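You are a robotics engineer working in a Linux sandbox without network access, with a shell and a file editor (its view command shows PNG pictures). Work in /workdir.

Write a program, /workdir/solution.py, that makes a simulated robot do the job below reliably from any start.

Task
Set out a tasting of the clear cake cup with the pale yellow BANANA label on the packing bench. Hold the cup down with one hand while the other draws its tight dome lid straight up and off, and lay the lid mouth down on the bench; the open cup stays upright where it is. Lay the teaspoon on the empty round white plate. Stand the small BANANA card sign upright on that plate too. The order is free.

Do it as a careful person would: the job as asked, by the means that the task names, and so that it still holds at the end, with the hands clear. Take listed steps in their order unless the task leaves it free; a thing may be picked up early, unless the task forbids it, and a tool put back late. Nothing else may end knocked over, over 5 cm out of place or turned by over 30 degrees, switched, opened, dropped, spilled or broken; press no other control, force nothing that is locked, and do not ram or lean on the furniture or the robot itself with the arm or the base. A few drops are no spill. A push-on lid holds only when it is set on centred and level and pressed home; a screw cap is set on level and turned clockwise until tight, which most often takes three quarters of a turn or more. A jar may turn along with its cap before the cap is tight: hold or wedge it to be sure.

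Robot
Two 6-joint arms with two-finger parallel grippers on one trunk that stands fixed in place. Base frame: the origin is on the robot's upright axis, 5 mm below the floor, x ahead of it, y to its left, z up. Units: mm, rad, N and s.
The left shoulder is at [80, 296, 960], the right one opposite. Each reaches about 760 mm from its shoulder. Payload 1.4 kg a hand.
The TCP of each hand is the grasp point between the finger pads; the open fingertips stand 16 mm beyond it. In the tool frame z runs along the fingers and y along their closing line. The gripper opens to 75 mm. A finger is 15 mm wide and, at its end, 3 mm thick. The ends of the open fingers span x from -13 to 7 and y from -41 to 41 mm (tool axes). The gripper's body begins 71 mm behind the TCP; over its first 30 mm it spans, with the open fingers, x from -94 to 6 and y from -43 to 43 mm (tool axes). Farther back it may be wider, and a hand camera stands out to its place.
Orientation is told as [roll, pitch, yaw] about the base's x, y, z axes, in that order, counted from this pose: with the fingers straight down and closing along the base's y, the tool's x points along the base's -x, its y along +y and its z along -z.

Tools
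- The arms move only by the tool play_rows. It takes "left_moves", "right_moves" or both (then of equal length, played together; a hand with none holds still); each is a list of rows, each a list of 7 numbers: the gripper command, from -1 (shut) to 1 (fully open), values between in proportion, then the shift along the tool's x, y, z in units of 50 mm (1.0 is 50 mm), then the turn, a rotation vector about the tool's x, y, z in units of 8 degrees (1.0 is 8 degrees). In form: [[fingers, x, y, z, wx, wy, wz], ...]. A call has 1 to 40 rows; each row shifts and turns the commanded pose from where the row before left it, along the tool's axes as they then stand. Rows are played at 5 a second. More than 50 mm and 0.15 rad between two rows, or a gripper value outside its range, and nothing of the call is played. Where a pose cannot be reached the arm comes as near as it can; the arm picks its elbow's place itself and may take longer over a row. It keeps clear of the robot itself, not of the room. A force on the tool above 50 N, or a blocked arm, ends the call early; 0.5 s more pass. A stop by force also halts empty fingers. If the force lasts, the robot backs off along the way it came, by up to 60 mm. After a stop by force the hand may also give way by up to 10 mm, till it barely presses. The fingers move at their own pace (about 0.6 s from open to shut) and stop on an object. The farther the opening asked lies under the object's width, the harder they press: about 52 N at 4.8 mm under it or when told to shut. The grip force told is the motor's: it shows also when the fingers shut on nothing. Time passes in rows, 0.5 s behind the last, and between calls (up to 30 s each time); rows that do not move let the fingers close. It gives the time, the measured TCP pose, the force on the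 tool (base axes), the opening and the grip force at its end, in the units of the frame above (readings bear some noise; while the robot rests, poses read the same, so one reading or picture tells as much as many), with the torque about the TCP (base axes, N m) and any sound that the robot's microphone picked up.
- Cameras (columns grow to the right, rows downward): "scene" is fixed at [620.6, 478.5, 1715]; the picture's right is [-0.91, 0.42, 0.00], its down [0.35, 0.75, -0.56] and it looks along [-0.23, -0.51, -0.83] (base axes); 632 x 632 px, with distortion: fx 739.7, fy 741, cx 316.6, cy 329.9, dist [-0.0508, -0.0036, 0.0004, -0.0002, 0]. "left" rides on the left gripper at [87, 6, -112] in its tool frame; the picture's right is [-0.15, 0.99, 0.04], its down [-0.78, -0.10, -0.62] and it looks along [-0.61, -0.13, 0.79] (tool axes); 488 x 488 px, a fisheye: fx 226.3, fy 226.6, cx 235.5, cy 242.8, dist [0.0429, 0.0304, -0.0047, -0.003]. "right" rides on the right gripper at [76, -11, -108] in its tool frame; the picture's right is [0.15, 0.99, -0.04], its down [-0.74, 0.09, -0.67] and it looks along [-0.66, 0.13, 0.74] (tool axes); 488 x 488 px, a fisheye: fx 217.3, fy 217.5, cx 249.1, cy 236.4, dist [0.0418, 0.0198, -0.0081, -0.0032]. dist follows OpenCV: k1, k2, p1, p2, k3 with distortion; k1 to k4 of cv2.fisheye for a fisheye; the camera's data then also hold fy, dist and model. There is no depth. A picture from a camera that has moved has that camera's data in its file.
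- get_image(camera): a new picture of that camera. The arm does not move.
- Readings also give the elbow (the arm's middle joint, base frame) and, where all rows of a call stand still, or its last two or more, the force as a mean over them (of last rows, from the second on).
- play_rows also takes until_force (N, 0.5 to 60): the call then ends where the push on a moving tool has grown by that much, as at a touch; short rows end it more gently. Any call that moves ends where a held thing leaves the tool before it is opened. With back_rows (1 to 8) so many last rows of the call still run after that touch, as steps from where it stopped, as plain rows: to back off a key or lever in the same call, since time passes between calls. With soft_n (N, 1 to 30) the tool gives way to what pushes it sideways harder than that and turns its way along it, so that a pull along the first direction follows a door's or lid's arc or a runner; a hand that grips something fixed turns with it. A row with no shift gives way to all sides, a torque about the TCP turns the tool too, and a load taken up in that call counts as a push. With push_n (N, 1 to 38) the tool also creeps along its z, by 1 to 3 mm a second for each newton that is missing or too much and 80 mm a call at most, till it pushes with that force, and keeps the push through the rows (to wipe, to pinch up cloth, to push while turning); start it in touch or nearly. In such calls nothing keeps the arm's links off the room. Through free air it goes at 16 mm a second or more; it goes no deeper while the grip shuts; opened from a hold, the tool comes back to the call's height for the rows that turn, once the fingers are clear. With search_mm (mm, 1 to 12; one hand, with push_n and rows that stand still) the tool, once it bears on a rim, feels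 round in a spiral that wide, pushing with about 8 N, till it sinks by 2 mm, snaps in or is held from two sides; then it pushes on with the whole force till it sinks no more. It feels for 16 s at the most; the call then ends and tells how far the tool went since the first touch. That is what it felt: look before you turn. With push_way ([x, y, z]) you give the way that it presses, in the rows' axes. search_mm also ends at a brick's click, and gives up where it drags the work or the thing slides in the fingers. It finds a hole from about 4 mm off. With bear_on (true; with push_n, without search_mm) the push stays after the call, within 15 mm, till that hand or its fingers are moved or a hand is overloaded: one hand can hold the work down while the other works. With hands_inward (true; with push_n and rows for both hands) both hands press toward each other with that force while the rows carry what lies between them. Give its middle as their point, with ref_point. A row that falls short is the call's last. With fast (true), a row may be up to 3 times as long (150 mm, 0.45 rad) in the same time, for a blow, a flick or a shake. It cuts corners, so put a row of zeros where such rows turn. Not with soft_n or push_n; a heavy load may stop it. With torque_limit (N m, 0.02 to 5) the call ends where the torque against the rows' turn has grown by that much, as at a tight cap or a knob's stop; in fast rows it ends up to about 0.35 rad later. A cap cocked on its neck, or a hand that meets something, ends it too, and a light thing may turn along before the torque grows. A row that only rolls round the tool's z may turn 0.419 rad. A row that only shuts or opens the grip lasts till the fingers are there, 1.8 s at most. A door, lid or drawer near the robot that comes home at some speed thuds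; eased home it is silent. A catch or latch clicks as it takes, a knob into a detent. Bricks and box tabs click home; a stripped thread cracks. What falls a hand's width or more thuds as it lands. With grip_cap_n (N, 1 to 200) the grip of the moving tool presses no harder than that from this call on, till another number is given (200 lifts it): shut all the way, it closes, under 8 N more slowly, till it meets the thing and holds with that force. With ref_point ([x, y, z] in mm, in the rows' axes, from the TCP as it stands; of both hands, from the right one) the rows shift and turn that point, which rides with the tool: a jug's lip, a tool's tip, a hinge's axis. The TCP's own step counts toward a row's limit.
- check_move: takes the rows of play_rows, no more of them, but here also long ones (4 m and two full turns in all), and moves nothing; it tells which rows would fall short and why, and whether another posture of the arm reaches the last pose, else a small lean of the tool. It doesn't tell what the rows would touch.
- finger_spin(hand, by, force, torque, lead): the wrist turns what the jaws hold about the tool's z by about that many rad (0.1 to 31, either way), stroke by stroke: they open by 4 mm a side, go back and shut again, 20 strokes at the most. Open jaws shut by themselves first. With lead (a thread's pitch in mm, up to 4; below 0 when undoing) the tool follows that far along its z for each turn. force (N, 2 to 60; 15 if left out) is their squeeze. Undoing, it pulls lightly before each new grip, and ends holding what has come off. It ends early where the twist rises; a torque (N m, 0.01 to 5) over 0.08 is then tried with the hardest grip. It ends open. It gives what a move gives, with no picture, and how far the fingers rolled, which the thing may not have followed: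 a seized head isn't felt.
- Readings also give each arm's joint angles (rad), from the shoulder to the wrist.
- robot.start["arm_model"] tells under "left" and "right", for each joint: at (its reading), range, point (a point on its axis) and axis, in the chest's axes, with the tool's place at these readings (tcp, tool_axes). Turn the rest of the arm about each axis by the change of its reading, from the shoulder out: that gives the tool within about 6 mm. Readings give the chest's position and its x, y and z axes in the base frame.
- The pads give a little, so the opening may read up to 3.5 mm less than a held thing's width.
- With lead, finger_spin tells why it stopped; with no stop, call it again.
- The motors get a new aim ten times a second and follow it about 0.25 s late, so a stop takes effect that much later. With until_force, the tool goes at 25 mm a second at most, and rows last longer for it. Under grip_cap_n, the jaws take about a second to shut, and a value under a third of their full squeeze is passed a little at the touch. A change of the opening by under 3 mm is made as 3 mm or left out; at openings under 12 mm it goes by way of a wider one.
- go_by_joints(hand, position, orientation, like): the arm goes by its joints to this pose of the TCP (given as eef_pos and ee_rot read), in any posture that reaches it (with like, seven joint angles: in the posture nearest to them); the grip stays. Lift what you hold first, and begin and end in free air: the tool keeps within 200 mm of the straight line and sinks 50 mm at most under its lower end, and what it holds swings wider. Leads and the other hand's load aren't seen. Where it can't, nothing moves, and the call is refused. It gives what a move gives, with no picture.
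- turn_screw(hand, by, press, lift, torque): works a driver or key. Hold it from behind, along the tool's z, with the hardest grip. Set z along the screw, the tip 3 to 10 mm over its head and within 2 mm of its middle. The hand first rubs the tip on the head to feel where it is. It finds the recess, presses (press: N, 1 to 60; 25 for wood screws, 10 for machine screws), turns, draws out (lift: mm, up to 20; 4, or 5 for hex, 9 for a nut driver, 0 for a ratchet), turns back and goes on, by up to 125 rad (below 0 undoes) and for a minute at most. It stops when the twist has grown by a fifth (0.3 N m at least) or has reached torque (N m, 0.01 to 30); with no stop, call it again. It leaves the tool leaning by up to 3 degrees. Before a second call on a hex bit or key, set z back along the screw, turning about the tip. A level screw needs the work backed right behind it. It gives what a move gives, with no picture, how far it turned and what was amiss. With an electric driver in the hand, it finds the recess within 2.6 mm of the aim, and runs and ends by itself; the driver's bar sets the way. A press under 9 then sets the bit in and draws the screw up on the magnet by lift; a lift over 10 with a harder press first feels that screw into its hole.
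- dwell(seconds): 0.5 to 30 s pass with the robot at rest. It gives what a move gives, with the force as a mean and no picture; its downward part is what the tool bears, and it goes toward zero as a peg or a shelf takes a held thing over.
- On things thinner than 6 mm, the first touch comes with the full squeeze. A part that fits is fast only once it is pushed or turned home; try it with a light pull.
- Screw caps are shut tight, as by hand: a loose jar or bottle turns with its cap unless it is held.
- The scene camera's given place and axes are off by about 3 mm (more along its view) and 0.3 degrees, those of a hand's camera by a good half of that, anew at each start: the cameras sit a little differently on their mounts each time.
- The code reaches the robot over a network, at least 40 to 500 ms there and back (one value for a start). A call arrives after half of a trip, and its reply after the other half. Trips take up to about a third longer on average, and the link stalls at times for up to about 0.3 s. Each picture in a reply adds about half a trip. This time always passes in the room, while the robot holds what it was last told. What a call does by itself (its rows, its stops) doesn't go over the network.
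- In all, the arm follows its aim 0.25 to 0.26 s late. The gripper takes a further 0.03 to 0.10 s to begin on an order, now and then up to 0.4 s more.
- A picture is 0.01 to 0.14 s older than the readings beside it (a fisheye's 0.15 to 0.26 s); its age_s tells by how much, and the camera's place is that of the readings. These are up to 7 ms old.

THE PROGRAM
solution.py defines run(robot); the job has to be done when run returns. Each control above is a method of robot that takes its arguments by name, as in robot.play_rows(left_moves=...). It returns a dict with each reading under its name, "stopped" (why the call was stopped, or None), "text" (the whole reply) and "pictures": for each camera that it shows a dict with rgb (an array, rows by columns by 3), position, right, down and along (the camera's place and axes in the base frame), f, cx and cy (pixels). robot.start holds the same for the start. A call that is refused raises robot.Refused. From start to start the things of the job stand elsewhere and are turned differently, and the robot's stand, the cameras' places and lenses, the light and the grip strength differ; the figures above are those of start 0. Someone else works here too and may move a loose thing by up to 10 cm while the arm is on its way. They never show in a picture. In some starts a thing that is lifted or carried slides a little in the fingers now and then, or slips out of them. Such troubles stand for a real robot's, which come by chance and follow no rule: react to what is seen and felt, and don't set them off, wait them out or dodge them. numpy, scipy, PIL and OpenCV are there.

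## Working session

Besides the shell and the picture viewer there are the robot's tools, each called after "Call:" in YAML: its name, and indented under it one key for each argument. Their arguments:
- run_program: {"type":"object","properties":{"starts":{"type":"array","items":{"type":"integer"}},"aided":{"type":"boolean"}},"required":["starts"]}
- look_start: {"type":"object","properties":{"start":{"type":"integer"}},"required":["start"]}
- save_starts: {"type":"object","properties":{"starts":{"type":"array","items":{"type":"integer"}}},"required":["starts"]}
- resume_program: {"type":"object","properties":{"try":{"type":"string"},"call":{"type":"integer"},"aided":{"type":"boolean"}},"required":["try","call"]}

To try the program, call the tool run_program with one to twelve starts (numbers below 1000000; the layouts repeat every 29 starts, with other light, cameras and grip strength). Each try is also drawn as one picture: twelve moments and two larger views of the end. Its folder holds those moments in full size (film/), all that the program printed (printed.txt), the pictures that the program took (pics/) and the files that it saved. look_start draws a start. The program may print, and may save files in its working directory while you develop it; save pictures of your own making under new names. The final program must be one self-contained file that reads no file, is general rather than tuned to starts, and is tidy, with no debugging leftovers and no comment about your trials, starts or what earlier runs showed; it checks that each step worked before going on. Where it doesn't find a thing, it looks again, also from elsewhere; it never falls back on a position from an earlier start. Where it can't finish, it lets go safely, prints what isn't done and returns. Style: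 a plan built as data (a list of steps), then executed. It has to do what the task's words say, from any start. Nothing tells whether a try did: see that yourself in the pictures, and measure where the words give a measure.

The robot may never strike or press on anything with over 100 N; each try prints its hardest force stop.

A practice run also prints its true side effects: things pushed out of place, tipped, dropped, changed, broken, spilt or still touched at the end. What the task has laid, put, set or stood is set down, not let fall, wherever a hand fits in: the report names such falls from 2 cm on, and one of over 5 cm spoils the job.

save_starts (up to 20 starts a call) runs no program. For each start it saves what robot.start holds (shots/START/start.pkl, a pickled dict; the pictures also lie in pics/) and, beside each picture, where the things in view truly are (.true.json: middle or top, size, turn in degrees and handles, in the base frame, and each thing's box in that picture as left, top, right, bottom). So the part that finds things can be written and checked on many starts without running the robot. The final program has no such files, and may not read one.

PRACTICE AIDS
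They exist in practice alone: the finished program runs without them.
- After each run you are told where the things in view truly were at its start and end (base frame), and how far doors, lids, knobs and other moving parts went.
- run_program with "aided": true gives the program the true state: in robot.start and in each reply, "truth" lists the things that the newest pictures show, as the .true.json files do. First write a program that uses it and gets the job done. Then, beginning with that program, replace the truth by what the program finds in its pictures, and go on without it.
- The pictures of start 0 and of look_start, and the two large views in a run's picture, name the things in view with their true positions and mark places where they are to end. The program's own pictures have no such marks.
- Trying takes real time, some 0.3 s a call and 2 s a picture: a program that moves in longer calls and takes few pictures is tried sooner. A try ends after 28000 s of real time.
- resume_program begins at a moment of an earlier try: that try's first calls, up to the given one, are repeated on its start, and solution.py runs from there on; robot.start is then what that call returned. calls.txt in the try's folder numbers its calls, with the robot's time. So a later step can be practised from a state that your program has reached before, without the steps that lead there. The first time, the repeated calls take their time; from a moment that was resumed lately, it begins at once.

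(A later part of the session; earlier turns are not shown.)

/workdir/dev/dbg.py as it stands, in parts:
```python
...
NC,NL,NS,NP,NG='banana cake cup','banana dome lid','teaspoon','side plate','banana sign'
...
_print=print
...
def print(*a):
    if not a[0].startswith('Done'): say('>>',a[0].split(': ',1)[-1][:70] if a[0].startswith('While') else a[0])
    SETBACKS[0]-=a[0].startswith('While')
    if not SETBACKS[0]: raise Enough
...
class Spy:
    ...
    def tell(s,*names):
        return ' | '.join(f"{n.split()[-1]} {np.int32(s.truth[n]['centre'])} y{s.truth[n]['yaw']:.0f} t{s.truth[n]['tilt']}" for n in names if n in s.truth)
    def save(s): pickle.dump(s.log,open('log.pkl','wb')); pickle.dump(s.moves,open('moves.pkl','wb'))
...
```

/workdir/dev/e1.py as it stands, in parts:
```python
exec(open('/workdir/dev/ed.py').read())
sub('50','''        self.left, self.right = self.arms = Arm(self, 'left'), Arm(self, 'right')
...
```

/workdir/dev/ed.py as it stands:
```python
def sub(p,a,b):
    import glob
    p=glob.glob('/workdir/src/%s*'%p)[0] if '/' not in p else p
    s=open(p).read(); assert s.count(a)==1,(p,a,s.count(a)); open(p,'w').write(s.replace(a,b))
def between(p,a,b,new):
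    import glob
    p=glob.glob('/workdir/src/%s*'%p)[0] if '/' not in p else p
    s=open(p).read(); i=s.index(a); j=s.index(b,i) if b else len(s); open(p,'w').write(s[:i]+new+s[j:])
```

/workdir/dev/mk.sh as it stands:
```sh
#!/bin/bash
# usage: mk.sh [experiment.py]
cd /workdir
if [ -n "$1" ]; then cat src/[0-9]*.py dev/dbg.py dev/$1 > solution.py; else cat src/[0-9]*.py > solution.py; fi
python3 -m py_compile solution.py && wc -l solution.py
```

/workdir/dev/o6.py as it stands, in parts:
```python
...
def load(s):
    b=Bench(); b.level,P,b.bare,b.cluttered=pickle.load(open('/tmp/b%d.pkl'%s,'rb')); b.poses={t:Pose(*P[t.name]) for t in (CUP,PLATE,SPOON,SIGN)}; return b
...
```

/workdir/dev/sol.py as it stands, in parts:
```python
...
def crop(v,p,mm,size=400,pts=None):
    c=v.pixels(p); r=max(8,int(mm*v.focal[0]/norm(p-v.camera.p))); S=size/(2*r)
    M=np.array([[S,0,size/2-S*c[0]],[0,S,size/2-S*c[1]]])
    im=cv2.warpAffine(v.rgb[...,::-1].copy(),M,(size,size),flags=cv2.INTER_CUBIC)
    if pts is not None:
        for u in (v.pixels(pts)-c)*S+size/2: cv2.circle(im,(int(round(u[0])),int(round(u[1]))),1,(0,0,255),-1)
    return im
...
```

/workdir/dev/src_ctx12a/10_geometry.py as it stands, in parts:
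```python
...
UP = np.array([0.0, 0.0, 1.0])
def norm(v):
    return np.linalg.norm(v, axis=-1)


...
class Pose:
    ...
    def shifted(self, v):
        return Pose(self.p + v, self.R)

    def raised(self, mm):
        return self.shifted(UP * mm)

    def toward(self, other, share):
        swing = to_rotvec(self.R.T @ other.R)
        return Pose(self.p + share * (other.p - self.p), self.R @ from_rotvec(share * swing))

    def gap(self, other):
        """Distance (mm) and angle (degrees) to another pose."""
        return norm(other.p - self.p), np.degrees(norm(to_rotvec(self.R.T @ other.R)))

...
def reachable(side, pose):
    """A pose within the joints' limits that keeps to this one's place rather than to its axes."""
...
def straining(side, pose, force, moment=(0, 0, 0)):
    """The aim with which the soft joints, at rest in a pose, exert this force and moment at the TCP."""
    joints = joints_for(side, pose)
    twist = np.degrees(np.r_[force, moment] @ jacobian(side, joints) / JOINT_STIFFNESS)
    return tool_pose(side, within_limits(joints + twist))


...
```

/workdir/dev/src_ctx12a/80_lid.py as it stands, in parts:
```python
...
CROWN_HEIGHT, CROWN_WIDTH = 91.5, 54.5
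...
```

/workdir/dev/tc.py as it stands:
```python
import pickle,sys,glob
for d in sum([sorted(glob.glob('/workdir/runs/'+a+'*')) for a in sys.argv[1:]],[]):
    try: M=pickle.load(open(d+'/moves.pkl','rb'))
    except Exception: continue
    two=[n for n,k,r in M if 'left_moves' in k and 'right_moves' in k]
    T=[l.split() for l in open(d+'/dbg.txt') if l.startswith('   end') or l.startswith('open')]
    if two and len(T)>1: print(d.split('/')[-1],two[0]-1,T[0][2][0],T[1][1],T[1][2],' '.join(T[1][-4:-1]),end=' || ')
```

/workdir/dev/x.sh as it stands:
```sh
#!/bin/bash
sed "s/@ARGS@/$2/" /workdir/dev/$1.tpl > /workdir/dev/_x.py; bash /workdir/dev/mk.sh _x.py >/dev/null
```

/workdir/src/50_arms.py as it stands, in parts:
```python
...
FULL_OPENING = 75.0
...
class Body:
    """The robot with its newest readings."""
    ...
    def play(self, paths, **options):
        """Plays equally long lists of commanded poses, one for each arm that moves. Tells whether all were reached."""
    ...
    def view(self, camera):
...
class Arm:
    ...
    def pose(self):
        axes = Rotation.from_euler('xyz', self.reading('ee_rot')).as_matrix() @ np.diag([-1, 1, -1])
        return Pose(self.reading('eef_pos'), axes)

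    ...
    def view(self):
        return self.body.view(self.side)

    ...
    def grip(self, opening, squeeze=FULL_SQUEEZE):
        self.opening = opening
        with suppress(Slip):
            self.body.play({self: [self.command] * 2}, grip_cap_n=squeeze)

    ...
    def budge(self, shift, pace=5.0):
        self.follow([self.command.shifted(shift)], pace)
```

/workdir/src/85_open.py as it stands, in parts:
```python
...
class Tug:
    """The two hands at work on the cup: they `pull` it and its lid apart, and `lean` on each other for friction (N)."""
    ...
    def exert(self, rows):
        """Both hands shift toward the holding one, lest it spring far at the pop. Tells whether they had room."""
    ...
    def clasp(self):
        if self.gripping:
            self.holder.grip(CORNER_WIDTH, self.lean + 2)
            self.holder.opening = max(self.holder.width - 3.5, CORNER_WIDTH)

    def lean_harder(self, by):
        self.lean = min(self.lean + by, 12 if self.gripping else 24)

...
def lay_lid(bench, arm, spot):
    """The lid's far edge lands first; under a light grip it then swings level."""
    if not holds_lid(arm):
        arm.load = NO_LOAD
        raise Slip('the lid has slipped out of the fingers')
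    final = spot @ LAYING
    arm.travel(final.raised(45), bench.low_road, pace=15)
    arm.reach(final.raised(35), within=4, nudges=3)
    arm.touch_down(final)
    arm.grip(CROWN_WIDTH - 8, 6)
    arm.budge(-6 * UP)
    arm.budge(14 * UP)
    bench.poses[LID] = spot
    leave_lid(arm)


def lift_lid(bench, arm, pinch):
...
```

View /workdir/dev/z.png

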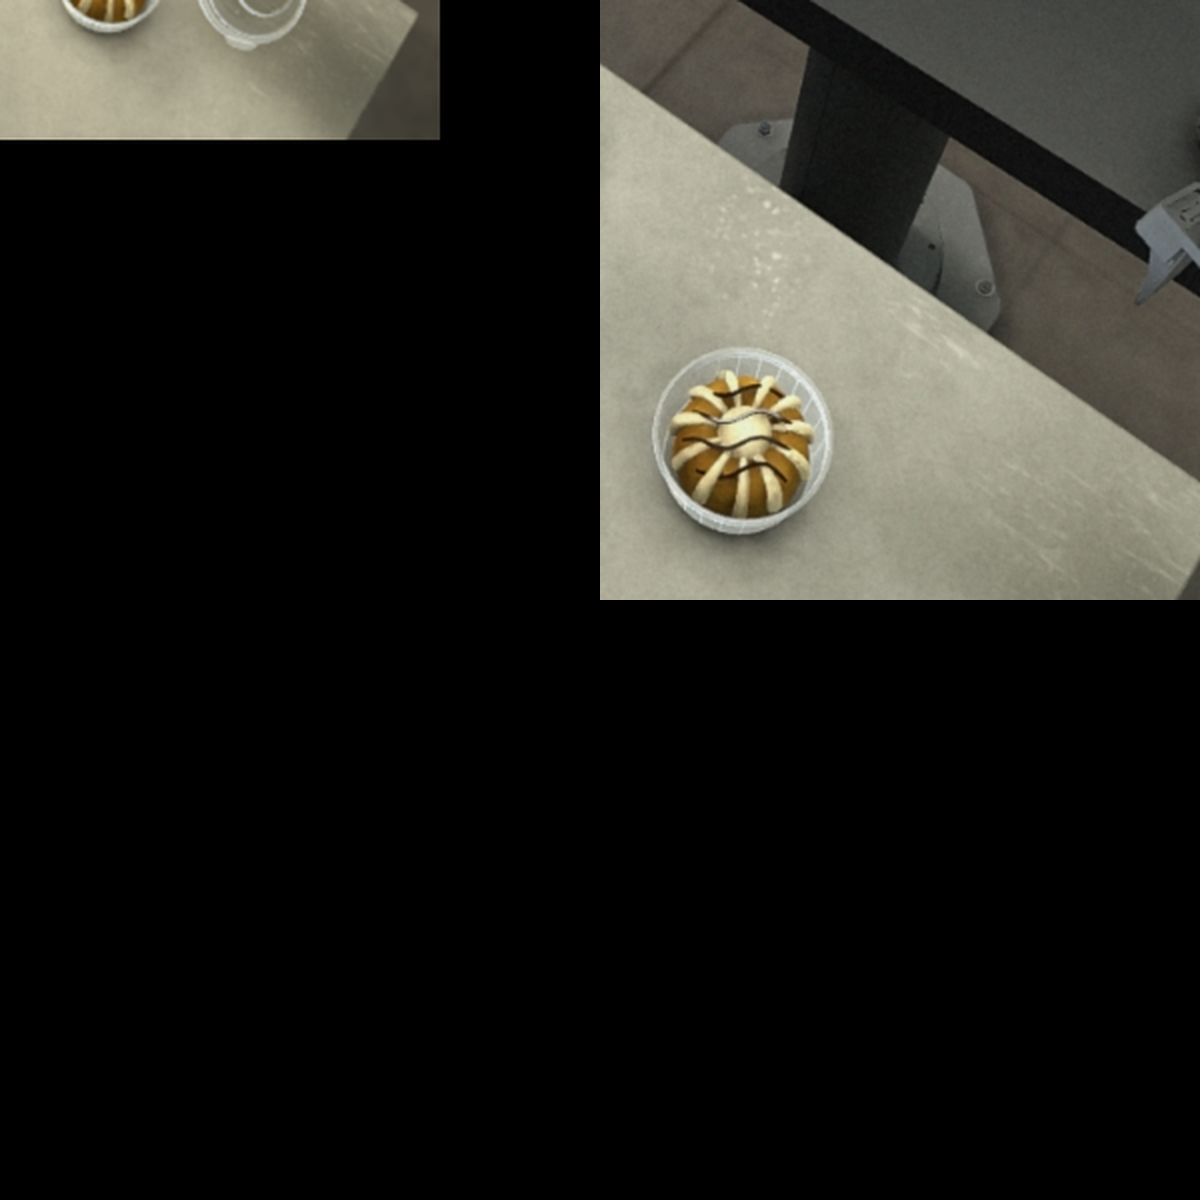

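```bash
cd /workdir && cat > dev/t9.py <<'EOF'


def run(robot):
    spy=Spy(robot); body=Body(spy); s=robot.start; body.right.view(); body.view('scene'); body.left.view()
    _print(s.get('heard'),s['stopped'],[(s[a+'_eef_pos'],s[a+'_width'],s[a+'_grip_force']) for a in('left','right')],spy.tell(NL,NC),spy.truth[NC]['foot_top_z'])
EOF
bash dev/mk.sh t9.py
```

```text
1739 solution.py
```

Call:
resume_program:
  try: "082_start239"
  call: 160
  aided: true

```text
start 239: the program ran to its end; ended at 272 s after 3 calls; force stops 0; side effects: cup banana/cap is still touched; picture: runs/083_start239/film.png
truly, at the start (base frame, mm): banana cake cup middle [511.0, 146.0, 938.0], turned -79.0 degrees; teaspoon middle [409.0, 35.0, 917.0], turned 135.0 degrees; side plate middle [460.0, -155.0, 920.0], turned 89.0 degrees; banana sign middle [514.0, -306.0, 935.0], turned -132.0 degrees; banana dome lid middle [511.0, 146.0, 984.0], turned -79.0 degrees; small banana cake middle [511.0, 146.0, 944.0], turned -51.0 degrees; carrot dome lid middle [595.0, -594.0, 984.0], turned -57.0 degrees; small carrot cake middle [595.0, -594.0, 944.0], turned -130.0 degrees; carrot cake cup middle [595.0, -594.0, 938.0], turned -57.0 degrees; spare silk sunflower middle [682.0, -376.0, 960.0], turned 89.0 degrees
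truly, at the end (base frame, mm): banana cake cup middle [511.0, 147.0, 938.0], turned -82.0 degrees; teaspoon middle [461.0, -183.0, 924.0], turned -174.0 degrees; side plate middle [459.0, -155.0, 920.0], turned 89.0 degrees; banana sign middle [514.0, -306.0, 935.0], turned -132.0 degrees; banana dome lid middle [443.0, 267.0, 949.0], turned -65.0 degrees; small banana cake middle [511.0, 148.0, 944.0], turned -54.0 degrees; microwave door middle [768.0, 214.0, 1051.0], turned to 0.0 degrees (shut 0.0, open 100.0); microwave timer dial middle [738.0, -15.0, 1007.0], turned to 0.0 degrees (shut 0.0, open 300.0); glass of glaze middle [668.0, -82.0, 952.0], turned 67.0 degrees; microwave power dial middle [738.0, -15.0, 1104.0], turned to 180.0 degrees (shut 0.0, open 180.0)
truly, parts that move: microwave door turns from 0 (shut) to 100 (open) degrees: 0 at the start, 0 to 0 on the way, 0 at the end; microwave power dial turns from 0 (shut) to 180 (open) degrees: 180 at the start, 180 to 180 on the way, 180 at the end; microwave timer dial turns from 0 (shut) to 300 (open) degrees: 0 at the start, 0 to 0 on the way, 0 at the end; left bench cupboard door turns from 0 (shut) to 108 (open) degrees: 0 at the start, 0 to 0 on the way, 0 at the end
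None None [([381.2, 329.4, 1128.3], 75.1, 0.1), ([430.3, 273.6, 985.4], 75.1, 0.1)] lid [443 267 949] y-65 t16 | cup [511 147 938] y-82 t0 [909.0, 966.0]
```

```bash
cd /workdir && ls runs/083_start239/pics | grep png; python3 - <<'EOF'
from PIL import Image
import glob
a=sorted(glob.glob('/workdir/runs/083_start239/pics/*.png'))[-3:]
W=Image.new('RGB',(1476,488))
W.paste(Image.open(a[0]),(0,0))
W.paste(Image.open(a[1]).crop((320,400,560,632)).resize((500,488),Image.LANCZOS),(488,0))
W.paste(Image.open(a[2]),(988,0))
W.save('/workdir/dev/z.png')
EOF
```

```text
188_right.png
189_scene.png
190_left.png
```

View /workdir/dev/z.png

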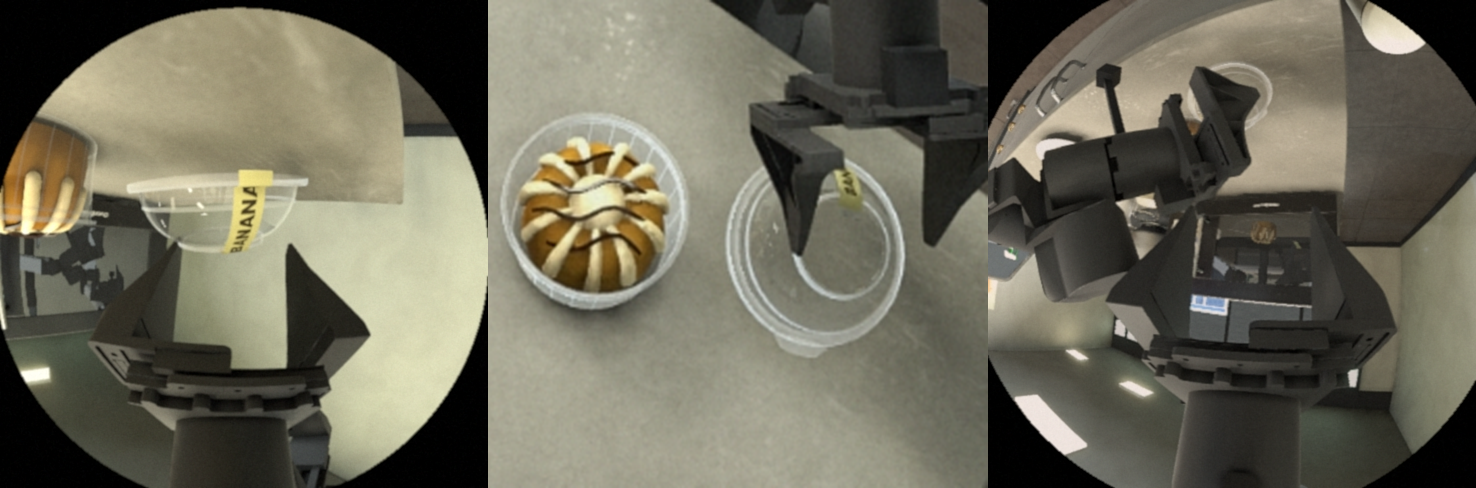

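Call:
resume_program:
  try: "082_start239"
  call: 156
  aided: true

```text
start 239: the program ran to its end; ended at 266 s after 3 calls; force stops 0; side effects: cup banana/cap is still touched; picture: runs/084_start239/film.png
truly, at the start (base frame, mm): banana cake cup middle [511.0, 146.0, 938.0], turned -79.0 degrees; teaspoon middle [409.0, 35.0, 917.0], turned 135.0 degrees; side plate middle [460.0, -155.0, 920.0], turned 89.0 degrees; banana sign middle [514.0, -306.0, 935.0], turned -132.0 degrees; banana dome lid middle [511.0, 146.0, 984.0], turned -79.0 degrees; small banana cake middle [511.0, 146.0, 944.0], turned -51.0 degrees; carrot dome lid middle [595.0, -594.0, 984.0], turned -57.0 degrees; small carrot cake middle [595.0, -594.0, 944.0], turned -130.0 degrees; carrot cake cup middle [595.0, -594.0, 938.0], turned -57.0 degrees; spare silk sunflower middle [682.0, -376.0, 960.0], turned 89.0 degrees
truly, at the end (base frame, mm): banana cake cup middle [511.0, 147.0, 938.0], turned -82.0 degrees; teaspoon middle [461.0, -183.0, 924.0], turned -174.0 degrees; side plate middle [459.0, -155.0, 920.0], turned 89.0 degrees; banana sign middle [514.0, -306.0, 935.0], turned -132.0 degrees; banana dome lid middle [437.0, 277.0, 941.0], turned -66.0 degrees; small banana cake middle [511.0, 148.0, 944.0], turned -54.0 degrees; microwave door middle [768.0, 214.0, 1051.0], turned to 0.0 degrees (shut 0.0, open 100.0); microwave timer dial middle [738.0, -15.0, 1007.0], turned to 0.0 degrees (shut 0.0, open 300.0); glass of glaze middle [668.0, -82.0, 952.0], turned 67.0 degrees; microwave power dial middle [738.0, -15.0, 1104.0], turned to 180.0 degrees (shut 0.0, open 180.0)
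truly, parts that move: microwave door turns from 0 (shut) to 100 (open) degrees: 0 at the start, 0 to 0 on the way, 0 at the end; microwave power dial turns from 0 (shut) to 180 (open) degrees: 180 at the start, 180 to 180 on the way, 180 at the end; microwave timer dial turns from 0 (shut) to 300 (open) degrees: 0 at the start, 0 to 0 on the way, 0 at the end; left bench cupboard door turns from 0 (shut) to 108 (open) degrees: 0 at the start, 0 to 0 on the way, 0 at the end
None None [([381.2, 329.4, 1128.3], 75.1, 0.0), ([431.3, 274.7, 976.1], 54.1, 60.0)] lid [437 277 941] y-66 t14 | cup [511 147 938] y-82 t0 [909.0, 966.0]
```

Call:
resume_program:
  try: "082_start239"
  call: 153
  aided: true

```text
start 239: the program ran to its end; ended at 263 s after 3 calls; force stops 0; side effects: cup banana/cap is still touched; picture: runs/085_start239/film.png
truly, at the start (base frame, mm): banana cake cup middle [511.0, 146.0, 938.0], turned -79.0 degrees; teaspoon middle [409.0, 35.0, 917.0], turned 135.0 degrees; side plate middle [460.0, -155.0, 920.0], turned 89.0 degrees; banana sign middle [514.0, -306.0, 935.0], turned -132.0 degrees; banana dome lid middle [511.0, 146.0, 984.0], turned -79.0 degrees; small banana cake middle [511.0, 146.0, 944.0], turned -51.0 degrees; carrot dome lid middle [595.0, -594.0, 984.0], turned -57.0 degrees; small carrot cake middle [595.0, -594.0, 944.0], turned -130.0 degrees; carrot cake cup middle [595.0, -594.0, 938.0], turned -57.0 degrees; spare silk sunflower middle [682.0, -376.0, 960.0], turned 89.0 degrees
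truly, at the end (base frame, mm): banana cake cup middle [511.0, 147.0, 938.0], turned -82.0 degrees; teaspoon middle [461.0, -183.0, 924.0], turned -174.0 degrees; side plate middle [459.0, -155.0, 920.0], turned 89.0 degrees; banana sign middle [514.0, -306.0, 935.0], turned -132.0 degrees; banana dome lid middle [436.0, 274.0, 943.0], turned -66.0 degrees; small banana cake middle [511.0, 148.0, 944.0], turned -54.0 degrees; microwave door middle [768.0, 214.0, 1051.0], turned to 0.0 degrees (shut 0.0, open 100.0); microwave timer dial middle [738.0, -15.0, 1007.0], turned to 0.0 degrees (shut 0.0, open 300.0); glass of glaze middle [668.0, -82.0, 952.0], turned 67.0 degrees; microwave power dial middle [738.0, -15.0, 1104.0], turned to 180.0 degrees (shut 0.0, open 180.0)
truly, parts that move: microwave door turns from 0 (shut) to 100 (open) degrees: 0 at the start, 0 to 0 on the way, 0 at the end; microwave power dial turns from 0 (shut) to 180 (open) degrees: 180 at the start, 180 to 180 on the way, 180 at the end; microwave timer dial turns from 0 (shut) to 300 (open) degrees: 0 at the start, 0 to 0 on the way, 0 at the end; left bench cupboard door turns from 0 (shut) to 108 (open) degrees: 0 at the start, 0 to 0 on the way, 0 at the end
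None None [([381.2, 329.4, 1128.3], 75.1, 0.0), ([430.3, 272.4, 978.6], 54.1, 60.0)] lid [436 274 943] y-66 t15 | cup [511 147 938] y-82 t0 [909.0, 966.0]
```

```bash
cd /workdir && cat > dev/t10.py <<'EOF'


def run(robot):
    spy=Spy(robot); body=Body(spy); arm=body.right
    def show(t):
        arm.view(); _print(t,arm.pose.p,arm.width,spy.tell(NL))
    arm.command=arm.pose.raised(8)
    for i in range(6):
        arm.budge(-5*UP); show('dn')
    arm.budge(40*UP); show('up')
EOF
bash dev/mk.sh t10.py; sed -n '103,150p' runs/082_start234/calls.txt | awk '{printf "%s(%s) ", $1,$2}'
```

```text
1744 solution.py
103(158.5) 104(160.2) 105(160.3) 106(161.7) 107(162.5) 108(163.2) 109(164.0) 110(164.8) 111(166.6) 112(167.8) 113(169.2) 114(170.2) 115(171.2) 116(172.2) 117(173.2) 118(174.2) 119(175.2) 120(176.1) 121(177.1) 122(178.1) 123(179.1) 124(180.1) 125(181.1) 126(182.1) 127(183.1) 128(184.1) 129(185.1) 130(186.9) 131(188.3) 132(189.3) 133(190.3) 134(191.2) 135(192.2) 136(193.2) 137(194.2) 138(195.2) 139(196.1) 140(196.9) 141(197.7) 142(198.7) 143(199.8) 144(202.8) 145(204.8) 146(207.3) 147(211.5) 148(212.3) 149(217.2) 150(217.3) 
```

Call:
resume_program:
  try: "082_start239"
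  call: 160
  aided: true

```text
start 239: the program ran to its end; ended at 284 s after 14 calls; force stops 0; side effects: none; picture: runs/086_start239/film.png
truly, at the start (base frame, mm): banana cake cup middle [511.0, 146.0, 938.0], turned -79.0 degrees; teaspoon middle [409.0, 35.0, 917.0], turned 135.0 degrees; side plate middle [460.0, -155.0, 920.0], turned 89.0 degrees; banana sign middle [514.0, -306.0, 935.0], turned -132.0 degrees; banana dome lid middle [511.0, 146.0, 984.0], turned -79.0 degrees; small banana cake middle [511.0, 146.0, 944.0], turned -51.0 degrees; carrot dome lid middle [595.0, -594.0, 984.0], turned -57.0 degrees; small carrot cake middle [595.0, -594.0, 944.0], turned -130.0 degrees; carrot cake cup middle [595.0, -594.0, 938.0], turned -57.0 degrees; spare silk sunflower middle [682.0, -376.0, 960.0], turned 89.0 degrees
truly, at the end (base frame, mm): banana cake cup middle [511.0, 147.0, 938.0], turned -82.0 degrees; teaspoon middle [461.0, -183.0, 924.0], turned -174.0 degrees; side plate middle [459.0, -155.0, 920.0], turned 89.0 degrees; banana sign middle [514.0, -306.0, 935.0], turned -132.0 degrees; banana dome lid middle [446.0, 273.0, 928.0], turned -66.0 degrees; small banana cake middle [511.0, 148.0, 944.0], turned -54.0 degrees; microwave door middle [768.0, 214.0, 1051.0], turned to 0.0 degrees (shut 0.0, open 100.0); microwave timer dial middle [738.0, -15.0, 1007.0], turned to 0.0 degrees (shut 0.0, open 300.0); glass of glaze middle [668.0, -82.0, 952.0], turned 67.0 degrees; microwave power dial middle [738.0, -15.0, 1104.0], turned to 180.0 degrees (shut 0.0, open 180.0)
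truly, parts that move: microwave door turns from 0 (shut) to 100 (open) degrees: 0 at the start, 0 to 0 on the way, 0 at the end; microwave timer dial turns from 0 (shut) to 300 (open) degrees: 0 at the start, 0 to 0 on the way, 0 at the end; microwave power dial turns from 0 (shut) to 180 (open) degrees: 180 at the start, 180 to 180 on the way, 180 at the end
dn [431.  273.5 970.5] 75.1 lid [446 273 928] y-66 t0
dn [430.6 273.8 965.1] 75.1 lid [446 273 928] y-66 t0
dn [430.7 274.6 964.2] 75.1 lid [446 273 928] y-66 t0
dn [432.2 276.8 964.3] 75.1 lid [446 273 928] y-66 t0
dn [432.1 277.1 964. ] 75.1 lid [446 273 928] y-66 t0
dn [432.8 278.7 963.9] 75.1 lid [446 273 928] y-66 t0
up [427.3 268.2 998.5] 75.1 lid [446 273 928] y-66 t0
```

```bash
cd /workdir && bash dev/mk.sh t9.py
```

```text
1739 solution.py
```

Call:
resume_program:
  try: "082_start234"
  call: 142
  aided: true

```text
start 234: the program ran to its end; ended at 199 s after 3 calls; force stops 0; side effects: cup banana was pushed out of place; cup banana is still touched; cup banana/cap is still touched; picture: runs/087_start234/film.png
truly, at the start (base frame, mm): banana cake cup middle [551.0, 234.0, 919.0], turned -87.0 degrees; teaspoon middle [553.0, 118.0, 898.0], turned 5.0 degrees; side plate middle [495.0, -54.0, 901.0], turned 11.0 degrees; banana sign middle [556.0, -291.0, 916.0], turned 32.0 degrees; small banana cake middle [551.0, 234.0, 925.0], turned -59.0 degrees; banana dome lid middle [551.0, 234.0, 966.0], turned -87.0 degrees; right bench cupboard door middle [405.0, -398.0, 501.0], turned to 0.0 degrees (shut 0.0, open 108.0); spare silk sunflower middle [725.0, -303.0, 942.0], turned 89.0 degrees; bud pot middle [722.0, -303.0, 917.0], turned 90.0 degrees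; left bench cupboard door middle [410.0, 169.0, 501.0], turned to 0.0 degrees (shut 0.0, open 108.0); cream jug middle [683.0, -131.0, 941.0], turned 129.0 degrees; glass of glaze middle [661.0, 70.0, 934.0], turned 116.0 degrees
truly, at the end (base frame, mm): banana cake cup middle [540.0, 241.0, 935.0], turned -78.0 degrees; teaspoon middle [500.0, -19.0, 906.0], turned -14.0 degrees; side plate middle [495.0, -54.0, 901.0], turned 11.0 degrees; banana sign middle [556.0, -291.0, 916.0], turned 32.0 degrees; banana dome lid middle [541.0, 241.0, 982.0], turned -78.0 degrees; small banana cake middle [541.0, 240.0, 941.0], turned -49.0 degrees; glass of glaze middle [661.0, 70.0, 934.0], turned 116.0 degrees; microwave door middle [810.0, 287.0, 1032.0], turned to 0.0 degrees (shut 0.0, open 100.0); microwave timer dial middle [780.0, 58.0, 988.0], turned to 0.0 degrees (shut 0.0, open 300.0); microwave power dial middle [780.0, 58.0, 1086.0], turned to 180.0 degrees (shut 0.0, open 180.0); cream jug middle [683.0, -131.0, 941.0], turned 129.0 degrees
truly, parts that move: right bench cupboard door turns from 0 (shut) to 108 (open) degrees: 0 at the start, 0 to 0 on the way, 0 at the end; left bench cupboard door turns from 0 (shut) to 108 (open) degrees: 0 at the start, 0 to 0 on the way, 0 at the end; microwave door turns from 0 (shut) to 100 (open) degrees: 0 at the start, 0 to 0 on the way, 0 at the end; microwave power dial turns from 0 (shut) to 180 (open) degrees: 180 at the start, 180 to 180 on the way, 180 at the end; microwave timer dial turns from 0 (shut) to 300 (open) degrees: 0 at the start, 0 to 0 on the way, 0 at the end
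None None [([529.9, 282.2, 924.6], 64.6, 5.6), ([535.6, 245.1, 1022.3], 54.1, 51.2)] lid [541 241 982] y-78 t1 | cup [540 241 935] y-78 t1 [905.0, 965.0]
```

Call:
resume_program:
  try: "082_start234"
  call: 143
  aided: true

```text
start 234: the program ran to its end; ended at 201 s after 3 calls; force stops 0; side effects: cup banana/cap on the floor; the hand isn't clear of cup banana; picture: runs/088_start234/film.png
truly, at the start (base frame, mm): banana cake cup middle [551.0, 234.0, 919.0], turned -87.0 degrees; teaspoon middle [553.0, 118.0, 898.0], turned 5.0 degrees; side plate middle [495.0, -54.0, 901.0], turned 11.0 degrees; banana sign middle [556.0, -291.0, 916.0], turned 32.0 degrees; small banana cake middle [551.0, 234.0, 925.0], turned -59.0 degrees; banana dome lid middle [551.0, 234.0, 966.0], turned -87.0 degrees; right bench cupboard door middle [405.0, -398.0, 501.0], turned to 0.0 degrees (shut 0.0, open 108.0); spare silk sunflower middle [725.0, -303.0, 942.0], turned 89.0 degrees; bud pot middle [722.0, -303.0, 917.0], turned 90.0 degrees; left bench cupboard door middle [410.0, 169.0, 501.0], turned to 0.0 degrees (shut 0.0, open 108.0); cream jug middle [683.0, -131.0, 941.0], turned 129.0 degrees; glass of glaze middle [661.0, 70.0, 934.0], turned 116.0 degrees
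truly, at the end (base frame, mm): banana cake cup middle [548.0, 206.0, 919.0], turned -79.0 degrees; teaspoon middle [500.0, -19.0, 906.0], turned -14.0 degrees; side plate middle [495.0, -54.0, 901.0], turned 11.0 degrees; banana sign middle [556.0, -291.0, 916.0], turned 32.0 degrees; small banana cake middle [548.0, 205.0, 925.0], turned -49.0 degrees; glass of glaze middle [661.0, 70.0, 934.0], turned 116.0 degrees; microwave door middle [810.0, 287.0, 1032.0], turned to 0.0 degrees (shut 0.0, open 100.0); microwave timer dial middle [780.0, 58.0, 988.0], turned to 0.0 degrees (shut 0.0, open 300.0); cream jug middle [683.0, -131.0, 941.0], turned 129.0 degrees; microwave turntable middle [975.0, 277.0, 940.0], turned to 0.0 degrees (shut 0.0, open 90.0)
truly, parts that move: right bench cupboard door turns from 0 (shut) to 108 (open) degrees: 0 at the start, 0 to 0 on the way, 0 at the end; left bench cupboard door turns from 0 (shut) to 108 (open) degrees: 0 at the start, 0 to 0 on the way, 0 at the end; microwave door turns from 0 (shut) to 100 (open) degrees: 0 at the start, 0 to 0 on the way, 0 at the end; microwave timer dial turns from 0 (shut) to 300 (open) degrees: 0 at the start, 0 to 0 on the way, 0 at the end; microwave power dial turns from 0 (shut) to 180 (open) degrees: 180 at the start, 180 to 180 on the way, 180 at the end; microwave turntable turns from 0 (shut) to 90 (open) degrees: 0 at the start, 0 to 0 on the way, 0 at the end
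pop, thud stopped in row 2 (left hand): the held thing left the tool; the commanded pose is now the measured one [([537.7, 258.8, 934.9], 63.7, 0.1), ([454.6, 321.2, 1120.6], 45.1, 0.1)] cup [548 206 919] y-79 t0 [891.0, 947.0]
```

```bash
cd /workdir && cat > dev/w1.py <<'EOF'
import pickle,glob,numpy as np
np.set_printoptions(precision=0,suppress=True)
rows=[]
for d in sorted(glob.glob('/workdir/runs/0[4-8]*')):
    try: M=pickle.load(open(d+'/moves.pkl','rb'))
    except Exception: continue
    for i,(n,k,r) in enumerate(M):
        if 'pop' in str(r.get('heard')) and i and 'left_moves' in k and 'right_moves' in k:
            b=M[i-1][2]
            if b['left_width']<60: break
            a=M[min(i+2,len(M)-1)][2]
            sp=np.array(r['right_eef_pos'])-b['right_eef_pos']
            rows.append((np.linalg.norm(sp),d.split('/')[-1].replace('_start','_'),sp,r['right_width'],a['right_width']))
            break
for x in sorted(rows,key=lambda x:-x[0])[:32]: print(x[1],x[2],x[3],x[4],end=' | ')
print(len(rows),np.median([x[0] for x in rows]))
EOF
python3 dev/w1.py; grep -n "def hand_parts" -A22 src/10_geometry.py; grep -n "def straining" -A14 src/10_geometry.py; grep -n "STIFF" src/10_geometry.py
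```

```text
070_211 [-36.  43. 100.] 44.7 44.7 | 052_23 [-60.  38.  72.] 47.4 47.4 | 043_7 [-28.  48.  82.] 47.5 47.5 | 051_23 [-56.  38.  71.] 44.2 47.0 | 042_23 [-46.  48.  70.] 45.4 45.4 | 069_211 [-38.  48.  72.] 44.7 44.7 | 071_211 [-30.  42.  66.] 54.2 54.2 | 067_208 [-42.  41.  58.] 54.2 54.2 | 072_211 [-40.  51.  52.] 53.8 53.8 | 066_208 [-42.  43.  47.] 54.2 54.2 | 051_138 [-24.  42.  56.] 54.0 54.0 | 065_208 [-26.  32.  57.] 44.6 47.7 | 053_128 [-14.  21.  65.] 54.1 54.1 | 041_23 [-33.  31.  52.] 54.1 54.1 | 052_121 [-13.  20.  62.] 54.2 54.2 | 059_208 [-28.  32.  50.] 44.8 47.7 | 041_7 [-15.  37.  52.] 45.0 45.0 | 052_123 [-26.  45.  38.] 54.0 54.0 | 053_126 [-6. 23. 56.] 54.3 54.3 | 053_129 [-17.  18.  54.] 54.5 54.5 | 041_3 [-16.  17.  54.] 55.4 55.4 | 051_140 [-15.  17.  47.] 54.2 54.2 | 045_104 [-1. 13. 50.] 54.0 54.0 | 067_7 [-12.  30.  37.] 47.5 47.5 | 045_102 [-16.  24.  39.] 54.0 54.0 | 057_142 [-18.  24.  38.] 54.1 54.1 | 045_100 [-9. 13. 44.] 54.2 54.2 | 046_110 [-24.  22.  33.] 54.8 54.8 | 052_120 [-13.  18.  40.] 54.4 54.2 | 052_7 [-15.  29.  31.] 53.8 53.8 | 051_7 [-14.  29.  31.] 47.2 47.2 | 046_109 [-7. 24. 36.] 54.1 54.1 | 58 45.52356943817695
190:def hand_parts(opening):
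191-    """Points on the two fingers, the gripper's body, the wrist and the camera, in tool axes."""
192-    sections = (16, -13, 3), (-2, -25, 11), (-20, -42, 19), (-38, -85, 27), (-55, -88, 28)
193-    finger = np.array([(x, opening / 2 + y, z) for z, back, thickness in sections
194-                       for x in np.linspace(back, 7, 2 + (7 - back) // 25) for y in (0, thickness)])
195-    body = vector(*combinations((-94, -44, 6), (-43, 0, 43), (-71, -101)))
196-    around, back = combinations(np.arange(0, 360, 45), (-135, -175))
197-    wrist = vector(-44, 0, back) + 33 * heading(around)
198-    camera = vector(*combinations((70, 98), (-20, 20), (-126, -102)))
199-    return [finger, finger * (1, -1, 1), body, wrist, camera]
200-
201-
202-def hand_points(opening):
203-    return np.concatenate(hand_parts(opening))
183:def straining(side, pose, force, moment=(0, 0, 0)):
184-    """The aim with which the soft joints, at rest in a pose, exert this force and moment at the TCP."""
185-    joints = joints_for(side, pose)
186-    twist = np.degrees(np.r_[force, moment] @ jacobian(side, joints) / JOINT_STIFFNESS)
187-    return tool_pose(side, within_limits(joints + twist))
188-
189-
190-def hand_parts(opening):
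191-    """Points on the two fingers, the gripper's body, the wrist and the camera, in tool axes."""
192-    sections = (16, -13, 3), (-2, -25, 11), (-20, -42, 19), (-38, -85, 27), (-55, -88, 28)
193-    finger = np.array([(x, opening / 2 + y, z) for z, back, thickness in sections
194-                       for x in np.linspace(back, 7, 2 + (7 - back) // 25) for y in (0, thickness)])
195-    body = vector(*combinations((-94, -44, 6), (-43, 0, 43), (-71, -101)))
196-    around, back = combinations(np.arange(0, 360, 45), (-135, -175))
197-    wrist = vector(-44, 0, back) + 33 * heading(around)
118:JOINT_STIFFNESS = np.array([80.0, 80.0, 80.0, 12.0, 12.0, 12.0]) * 1e3  # N mm / rad
186:    twist = np.degrees(np.r_[force, moment] @ jacobian(side, joints) / JOINT_STIFFNESS)
```

```bash
cd /workdir && cat dev/t8.tpl; echo ----; cat dev/t7.tpl | head -50; python3 dev/tc.py 05 06 07 | tr '|' '\n' | awk 'NF && $3=="l"' | sort -t' ' -k5 -n -r | head -14
```

```text
def run(robot):
    spy=Spy(robot); body=Body(spy); h,p=body.left,body.right; h.opening=75; p.opening=CROWN_WIDTH-8
    spy.log.append(dict(read=spy.last))
    LOW,LEAN,SQ,PULLS=@ARGS@
    if LOW: T=h.pose.raised(-LOW); h.glide(backed(T,3)); h.reach(T,within=1.2,nudges=4)
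    t=Tug(body,h,p)
    t.lean=LEAN; t.exert(8); h.grip(CORNER_WIDTH,SQ); h.opening=CORNER_WIDTH
    for t.pull in PULLS:
        t.exert(1)
        if t.popped or t.hopeless: break
    say(t.pull); p.view(); say(p.width,spy.tell(NL,NC)); spy.save()
----


def run(robot):
    spy=Spy(robot); body=Body(spy); h,p=body.left,body.right; h.opening=75; p.opening=CROWN_WIDTH-8
    p.view(); h.view()
    t=Tug(body,h,p); ex=t.exert
    def exert(rows):
        r=ex(rows)
        if t.pull>=4: spy.tag='%.1f/%.1f'%(t.lean,t.pull); p.view(); h.view()
        return r
    t.exert=exert
    with suppress(Setback): t.pull_apart()
    say(t.lean,t.pull,t.slips); p.view(); say(p.width,spy.tell(NL,NC)); spy.save()
 051_start23 79 l 16.0 7.0 7 -11] 64.6 
 067_start23 108 l 12.0 11.0/4 ] 63.4 45.8 
 076_start227 125 l 11.5 8.0/3 ] 62.4 46.1 
 052_start106 116 l 11.25 10.0 2 -9] 63.3 
 067_start106 115 l 11.0 8.0/4 ] 63.6 54.2 
 059_start208 97 l 10.5 10.0/2 62.9 44.8 pop 
 052_start23 108 l 10.5 10.5 0] 63.4 47.4 
 051_start7 94 l 10.166666666666666 7.5 -6] 64.0 47.2 
 067_start7 85 l 9.5 9.5/3 63.5 47.5 pop 
 052_start7 84 l 9.5 7.5 -2] 62.8 53.8 
 067_start208 86 l 8.5 10.8/2 65.0 54.2 pop 
 052_start123 97 l 8.0 9.5 -15] 62.9 54.0 
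 057_start142 99 l 6.8 7.5/1 62.7 54.1 pop 
051_start118 161 l 3.0 6.5 -5] 64.6 54.7 
```

```bash
cd /workdir && python3 - <<'EOF'
exec(open('/workdir/dev/ed.py').read())
sub('85','''    """The lid's far edge lands first; under a light grip it then swings level."""''','''    """The lid's far edge lands first; under a light grip it then swings level. A pat frees it if it clings."""''')
sub('85','''    arm.budge(14 * UP)
''','''    arm.budge(14 * UP)
    arm.grip(FULL_OPENING)
    arm.budge(-16 * UP)
    arm.budge(12 * UP)
''')
EOF
cat > dev/t11.tpl <<'EOF'


def run(robot):
    spy=Spy(robot); body=Body(spy); h,p=body.left,body.right; h.opening=75; p.opening=CROWN_WIDTH-8
    spy.log.append(dict(read=spy.last))
    STATIC,NUP,BL,BP,STEP=@ARGS@
    t=Tug(body,h,p); out=[]
    def aims(lean,pull):
        drawing = pull * t.upward - lean * t.across
        holding = 0.55 * pull * UP - 2 * t.across - drawing
        a = {p: straining(p.side, t.at_rest[p], drawing, np.cross(t.lever, drawing)), h: straining(h.side, t.at_rest[h], holding)}
        give = 1.5 * (3 - lean) * t.gripping * t.across
        return {arm: reachable(arm.side,aim.shifted(give)) for arm, aim in a.items()}
    def pulse():
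        leaned,peak,rest=aims(t.lean,BP),aims(t.lean,t.pull),aims(min(BL,t.lean),BP)
        share=min(1,*[1/max(np.divide(peak[a].gap(rest[a]),(140,24))) for a in peak])
        paths={a:[a.command.toward(leaned[a],.5),leaned[a]]+[leaned[a].toward(peak[a],(i+1)/NUP) for i in range(NUP)]+[peak[a].toward(rest[a],share),rest[a]] for a in peak}
        with suppress(Slip): return body.play(paths,fast=True)
        return True
    t.exert(6); t.clasp(); z0=t.slippage; p0=p.pose.p
    try:
      while not body.heard_pop and not t.hopeless:
        before=t.slippage; big=t.pull>STATIC
        ok=pulse() if big else t.exert(2)
        if big: out.append('%.1f/%.1f:%d,%d%s'%(t.lean,t.pull,t.slippage-z0,(p.pose.p-p0)[2],'' if ok else '!'))
        if t.slippage < before + 1.5 or t.pull < 2:
            t.lean_harder(min(t.slips / 4, 1)); t.pull += STEP if big else 0.5
        elif not body.heard_pop:
            t.lean_harder(1.5); t.slips += 1; t.clasp()
    except Setback as e: out.append(str(e)[:200])
    p.view(); h.view(); _print(' '.join(out),body.sounds,p.pose.p-p0,p.width,h.width,spy.tell(NL,NC)); spy.save()
EOF
bash dev/x.sh t11 "6,3,4,2,1"
```

```text
(no output)
```

Call:
resume_program:
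  try: "082_start234"
  call: 110
  aided: true

```text
start 234: the program ran to its end; ended at 212 s after 36 calls; force stops 0; side effects: cup banana/cap on the floor; the hand isn't clear of cup banana; picture: runs/089_start234/film.png
truly, at the start (base frame, mm): banana cake cup middle [551.0, 234.0, 919.0], turned -87.0 degrees; teaspoon middle [553.0, 118.0, 898.0], turned 5.0 degrees; side plate middle [495.0, -54.0, 901.0], turned 11.0 degrees; banana sign middle [556.0, -291.0, 916.0], turned 32.0 degrees; small banana cake middle [551.0, 234.0, 925.0], turned -59.0 degrees; banana dome lid middle [551.0, 234.0, 966.0], turned -87.0 degrees; right bench cupboard door middle [405.0, -398.0, 501.0], turned to 0.0 degrees (shut 0.0, open 108.0); spare silk sunflower middle [725.0, -303.0, 942.0], turned 89.0 degrees; bud pot middle [722.0, -303.0, 917.0], turned 90.0 degrees; left bench cupboard door middle [410.0, 169.0, 501.0], turned to 0.0 degrees (shut 0.0, open 108.0); cream jug middle [683.0, -131.0, 941.0], turned 129.0 degrees; glass of glaze middle [661.0, 70.0, 934.0], turned 116.0 degrees
truly, at the end (base frame, mm): banana cake cup middle [550.0, 228.0, 919.0], turned -81.0 degrees; teaspoon middle [500.0, -19.0, 906.0], turned -14.0 degrees; side plate middle [495.0, -54.0, 901.0], turned 11.0 degrees; banana sign middle [556.0, -291.0, 916.0], turned 32.0 degrees; small banana cake middle [551.0, 227.0, 925.0], turned -49.0 degrees; glass of glaze middle [661.0, 70.0, 934.0], turned 116.0 degrees; microwave door middle [810.0, 287.0, 1032.0], turned to 0.0 degrees (shut 0.0, open 100.0); microwave timer dial middle [780.0, 58.0, 988.0], turned to 0.0 degrees (shut 0.0, open 300.0); microwave power dial middle [780.0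, 58.0, 1086.0], turned to 180.0 degrees (shut 0.0, open 180.0); microwave turntable middle [975.0, 277.0, 940.0], turned to 0.0 degrees (shut 0.0, open 90.0)
truly, parts that move: right bench cupboard door turns from 0 (shut) to 108 (open) degrees: 0 at the start, 0 to 0 on the way, 0 at the end; left bench cupboard door turns from 0 (shut) to 108 (open) degrees: 0 at the start, 0 to 0 on the way, 0 at the end; microwave door turns from 0 (shut) to 100 (open) degrees: 0 at the start, 0 to 0 on the way, 0 at the end; microwave power dial turns from 0 (shut) to 180 (open) degrees: 180 at the start, 180 to 180 on the way, 180 at the end; microwave timer dial turns from 0 (shut) to 300 (open) degrees: 0 at the start, 0 to 0 on the way, 0 at the end; microwave turntable turns from 0 (shut) to 90 (open) degrees: 0 at the start, 0 to 0 on the way, 0 at the end
3.0/6.5:7,1 3.0/7.5:10,1 4.5/7.5:19,8 6.0/7.5:21,11 7.5/7.5:22,6 8.2/8.5:25,10 9.8/8.5:25,11 10.8/9.5:26,9 11.8/10.5:31,16! 12.0/10.5:31,18! 12.0/11.5:31,16! 12.0/12.5:32,16! 12.0/13.5:32,17! 12.0/14.5:83,75 pop [-46.8  46.   75.6] 45.1 64.0 lid [226 395 712] y-35 t141 | cup [550 228 919] y-81 t0
```

```bash
cd /workdir && cat dev/v7.py | head -40; cat dev/sol.py; ls runs/087_start234/pics runs/088_start234/pics | tr '\n' ' '; grep -n "LID\b\|^LID\|^CUP\|DOME" src/35_shapes.py | head -20
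```

```text
exec(open('/workdir/dev/sol.py').read())
d=sorted(glob.glob('/workdir/runs/*'))[-1] if len(sys.argv)<2 else glob.glob('/workdir/runs/'+sys.argv[1]+'*')[0]
L=pickle.load(open(d+'/log.pkl','rb')); print(open(d+'/dbg.txt').read()[-1500:])
M=pickle.load(open(d+'/moves.pkl','rb')); r0=L[0]['read']; H,P=rp(r0,'left'),rp(r0,'right')
al=way_of(P); ac=unit(np.cross(al,np.cross(way_of(H),al))); A=np.c_[ac,al,UP]; last=None
I=lambda x:' '.join('%d'%round(v) for v in x)
for n,k,r in M:
    h,p=rp(r,'left'),rp(r,'right')
    c=np.r_[h.p,p.p,2*r['left_width'],2*r['right_width']]
    if last is None or np.abs(c-last).max()>2 or r.get('heard'):
        print(n,'H',I((h.p-H.p)@A),'F',I(np.array(r['left_wrist_force'])@A),'w',r['left_width'],r['left_grip_force'],'| P',I((p.p-P.p)@A),'rot',I(np.degrees(to_rotvec(p.R@P.R.T))@A),'F',I(np.array(r['right_wrist_force'])@A),r['right_width'],(r['stopped'] or '')[17:40],r.get('heard') or ''); last=c
if len(L)>=6: mont([crop(V(e),tpose(e['truth'],NC).p+80*UP,150,488) if e['cam']=='scene' else e['pic']['rgb'][...,::-1].copy() for e in L[:6]],3,'/workdir/dev/z.png')
import glob,sys,pickle,time,json
sys.path.insert(0,'/workdir/dev')
for _f in sorted(glob.glob('/workdir/src/[0-9]*.py')): exec(compile(open(_f).read(),_f,'exec'))
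from truth import T as TR,S as ST
from mont import mont
np.set_printoptions(precision=1, suppress=True, linewidth=200)
NC,NL,NS,NP,NG='banana cake cup','banana dome lid','teaspoon','side plate','banana sign'
def tpose(t,n):
    x=t[n]; return upright(np.r_[x['centre'][:2],x['foot_top_z'][0]+(.5 if n==NC else -57 if n==NL else 0)],x['yaw']-(90 if n in(NC,NL) else 0))
def LOG(run,s): return pickle.load(open(glob.glob(f'/workdir/runs/{run}_start{s}')[0]+'/log.pkl','rb'))
def rp(d,h): return Pose(d[h+'_eef_pos'],Rotation.from_euler('xyz',d[h+'_ee_rot']).as_matrix()@np.diag([-1,1,-1]))
def V(e):
    v=View(e['pic'])
    if e['cam']!='scene':
        for part in hand_parts(e['read'][e['cam']+'_width'])[:3]: v.hide(rp(e['read'],e['cam']).place(part))
    return v
def crop(v,p,mm,size=400,pts=None):
    c=v.pixels(p); r=max(8,int(mm*v.focal[0]/norm(p-v.camera.p))); S=size/(2*r)
    M=np.array([[S,0,size/2-S*c[0]],[0,S,size/2-S*c[1]]])
    im=cv2.warpAffine(v.rgb[...,::-1].copy(),M,(size,size),flags=cv2.INTER_CUBIC)
    if pts is not None:
        for u in (v.pixels(pts)-c)*S+size/2: cv2.circle(im,(int(round(u[0])),int(round(u[1]))),1,(0,0,255),-1)
    return im
def epts(v,shape,p): return p.place(np.concatenate([e.points for e in shape(p.inverse().place(v.camera.p))]))
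def MOV(run,s): return pickle.load(open(f'/workdir/runs/{run}_start{s}/moves.pkl','rb'))
def V(e):
    v=View(e['pic'])
    for h in('left','right'):
        own=h==e['cam']
        for part in hand_parts(e['read'][h+'_width'])[:3 if own else None]: v.hide(rp(e['read'],h).place(part),3 if own else 8)
    return v
def say(*a): pass
def pmap(f,xs):
    import multiprocessing as mp
    cv2.setNumThreads(1)
    with mp.Pool(2) as p: return p.map(f,xs,1)
def BENCH(run,s,k=0):
    L=LOG(run,s); i=[i for i,e in enumerate(L) if 'bench' in e][k]; views=[V(e) for e in L[i-2:i+1]]; b=Bench()
    P={th:Pose(*L[i]['bench'][th.name]) for th in (CUP,OPEN_CUP,LID,PLATE,SPOON,SIGN) if th.name in L[i]['bench']}
    b.poses=dict(P); b.level=P[PLATE].p[2]; line_up(views,b); b.poses=P; chart(views,b); return b
class FA:
    def __init__(s,side): s.side=side
class FB:
    left,right=arms=FA('left'),FA('right')
runs/087_start234/pics: 166_right.json 166_right.png 167_scene.json 167_scene.png 168_left.json 168_left.png  runs/088_start234/pics: 168_right.json 168_right.png 169_scene.json 169_scene.png 170_left.json 170_left.png 6:LID_MOUTH, LID_TOP, LID_RADIUS = 57.0, 93.0, 55.5
7:CUP_WALL = lathe((44.5, 0), (46.5, 2), (49.8, 56))
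8:CUP_RIM = lathe((53, 55), (53, 56.5))
10:DOME = lathe((LID_RADIUS, LID_MOUTH), (46, 78), (28, LID_TOP))
167:CUP = Thing('banana cake cup', cup_edges, cup_colours, np.r_[lathe((46, 0)), DOME],
171:LID = Thing('lid', lid_edges, label_colours, DOME, CUP.sketch[:1])
```

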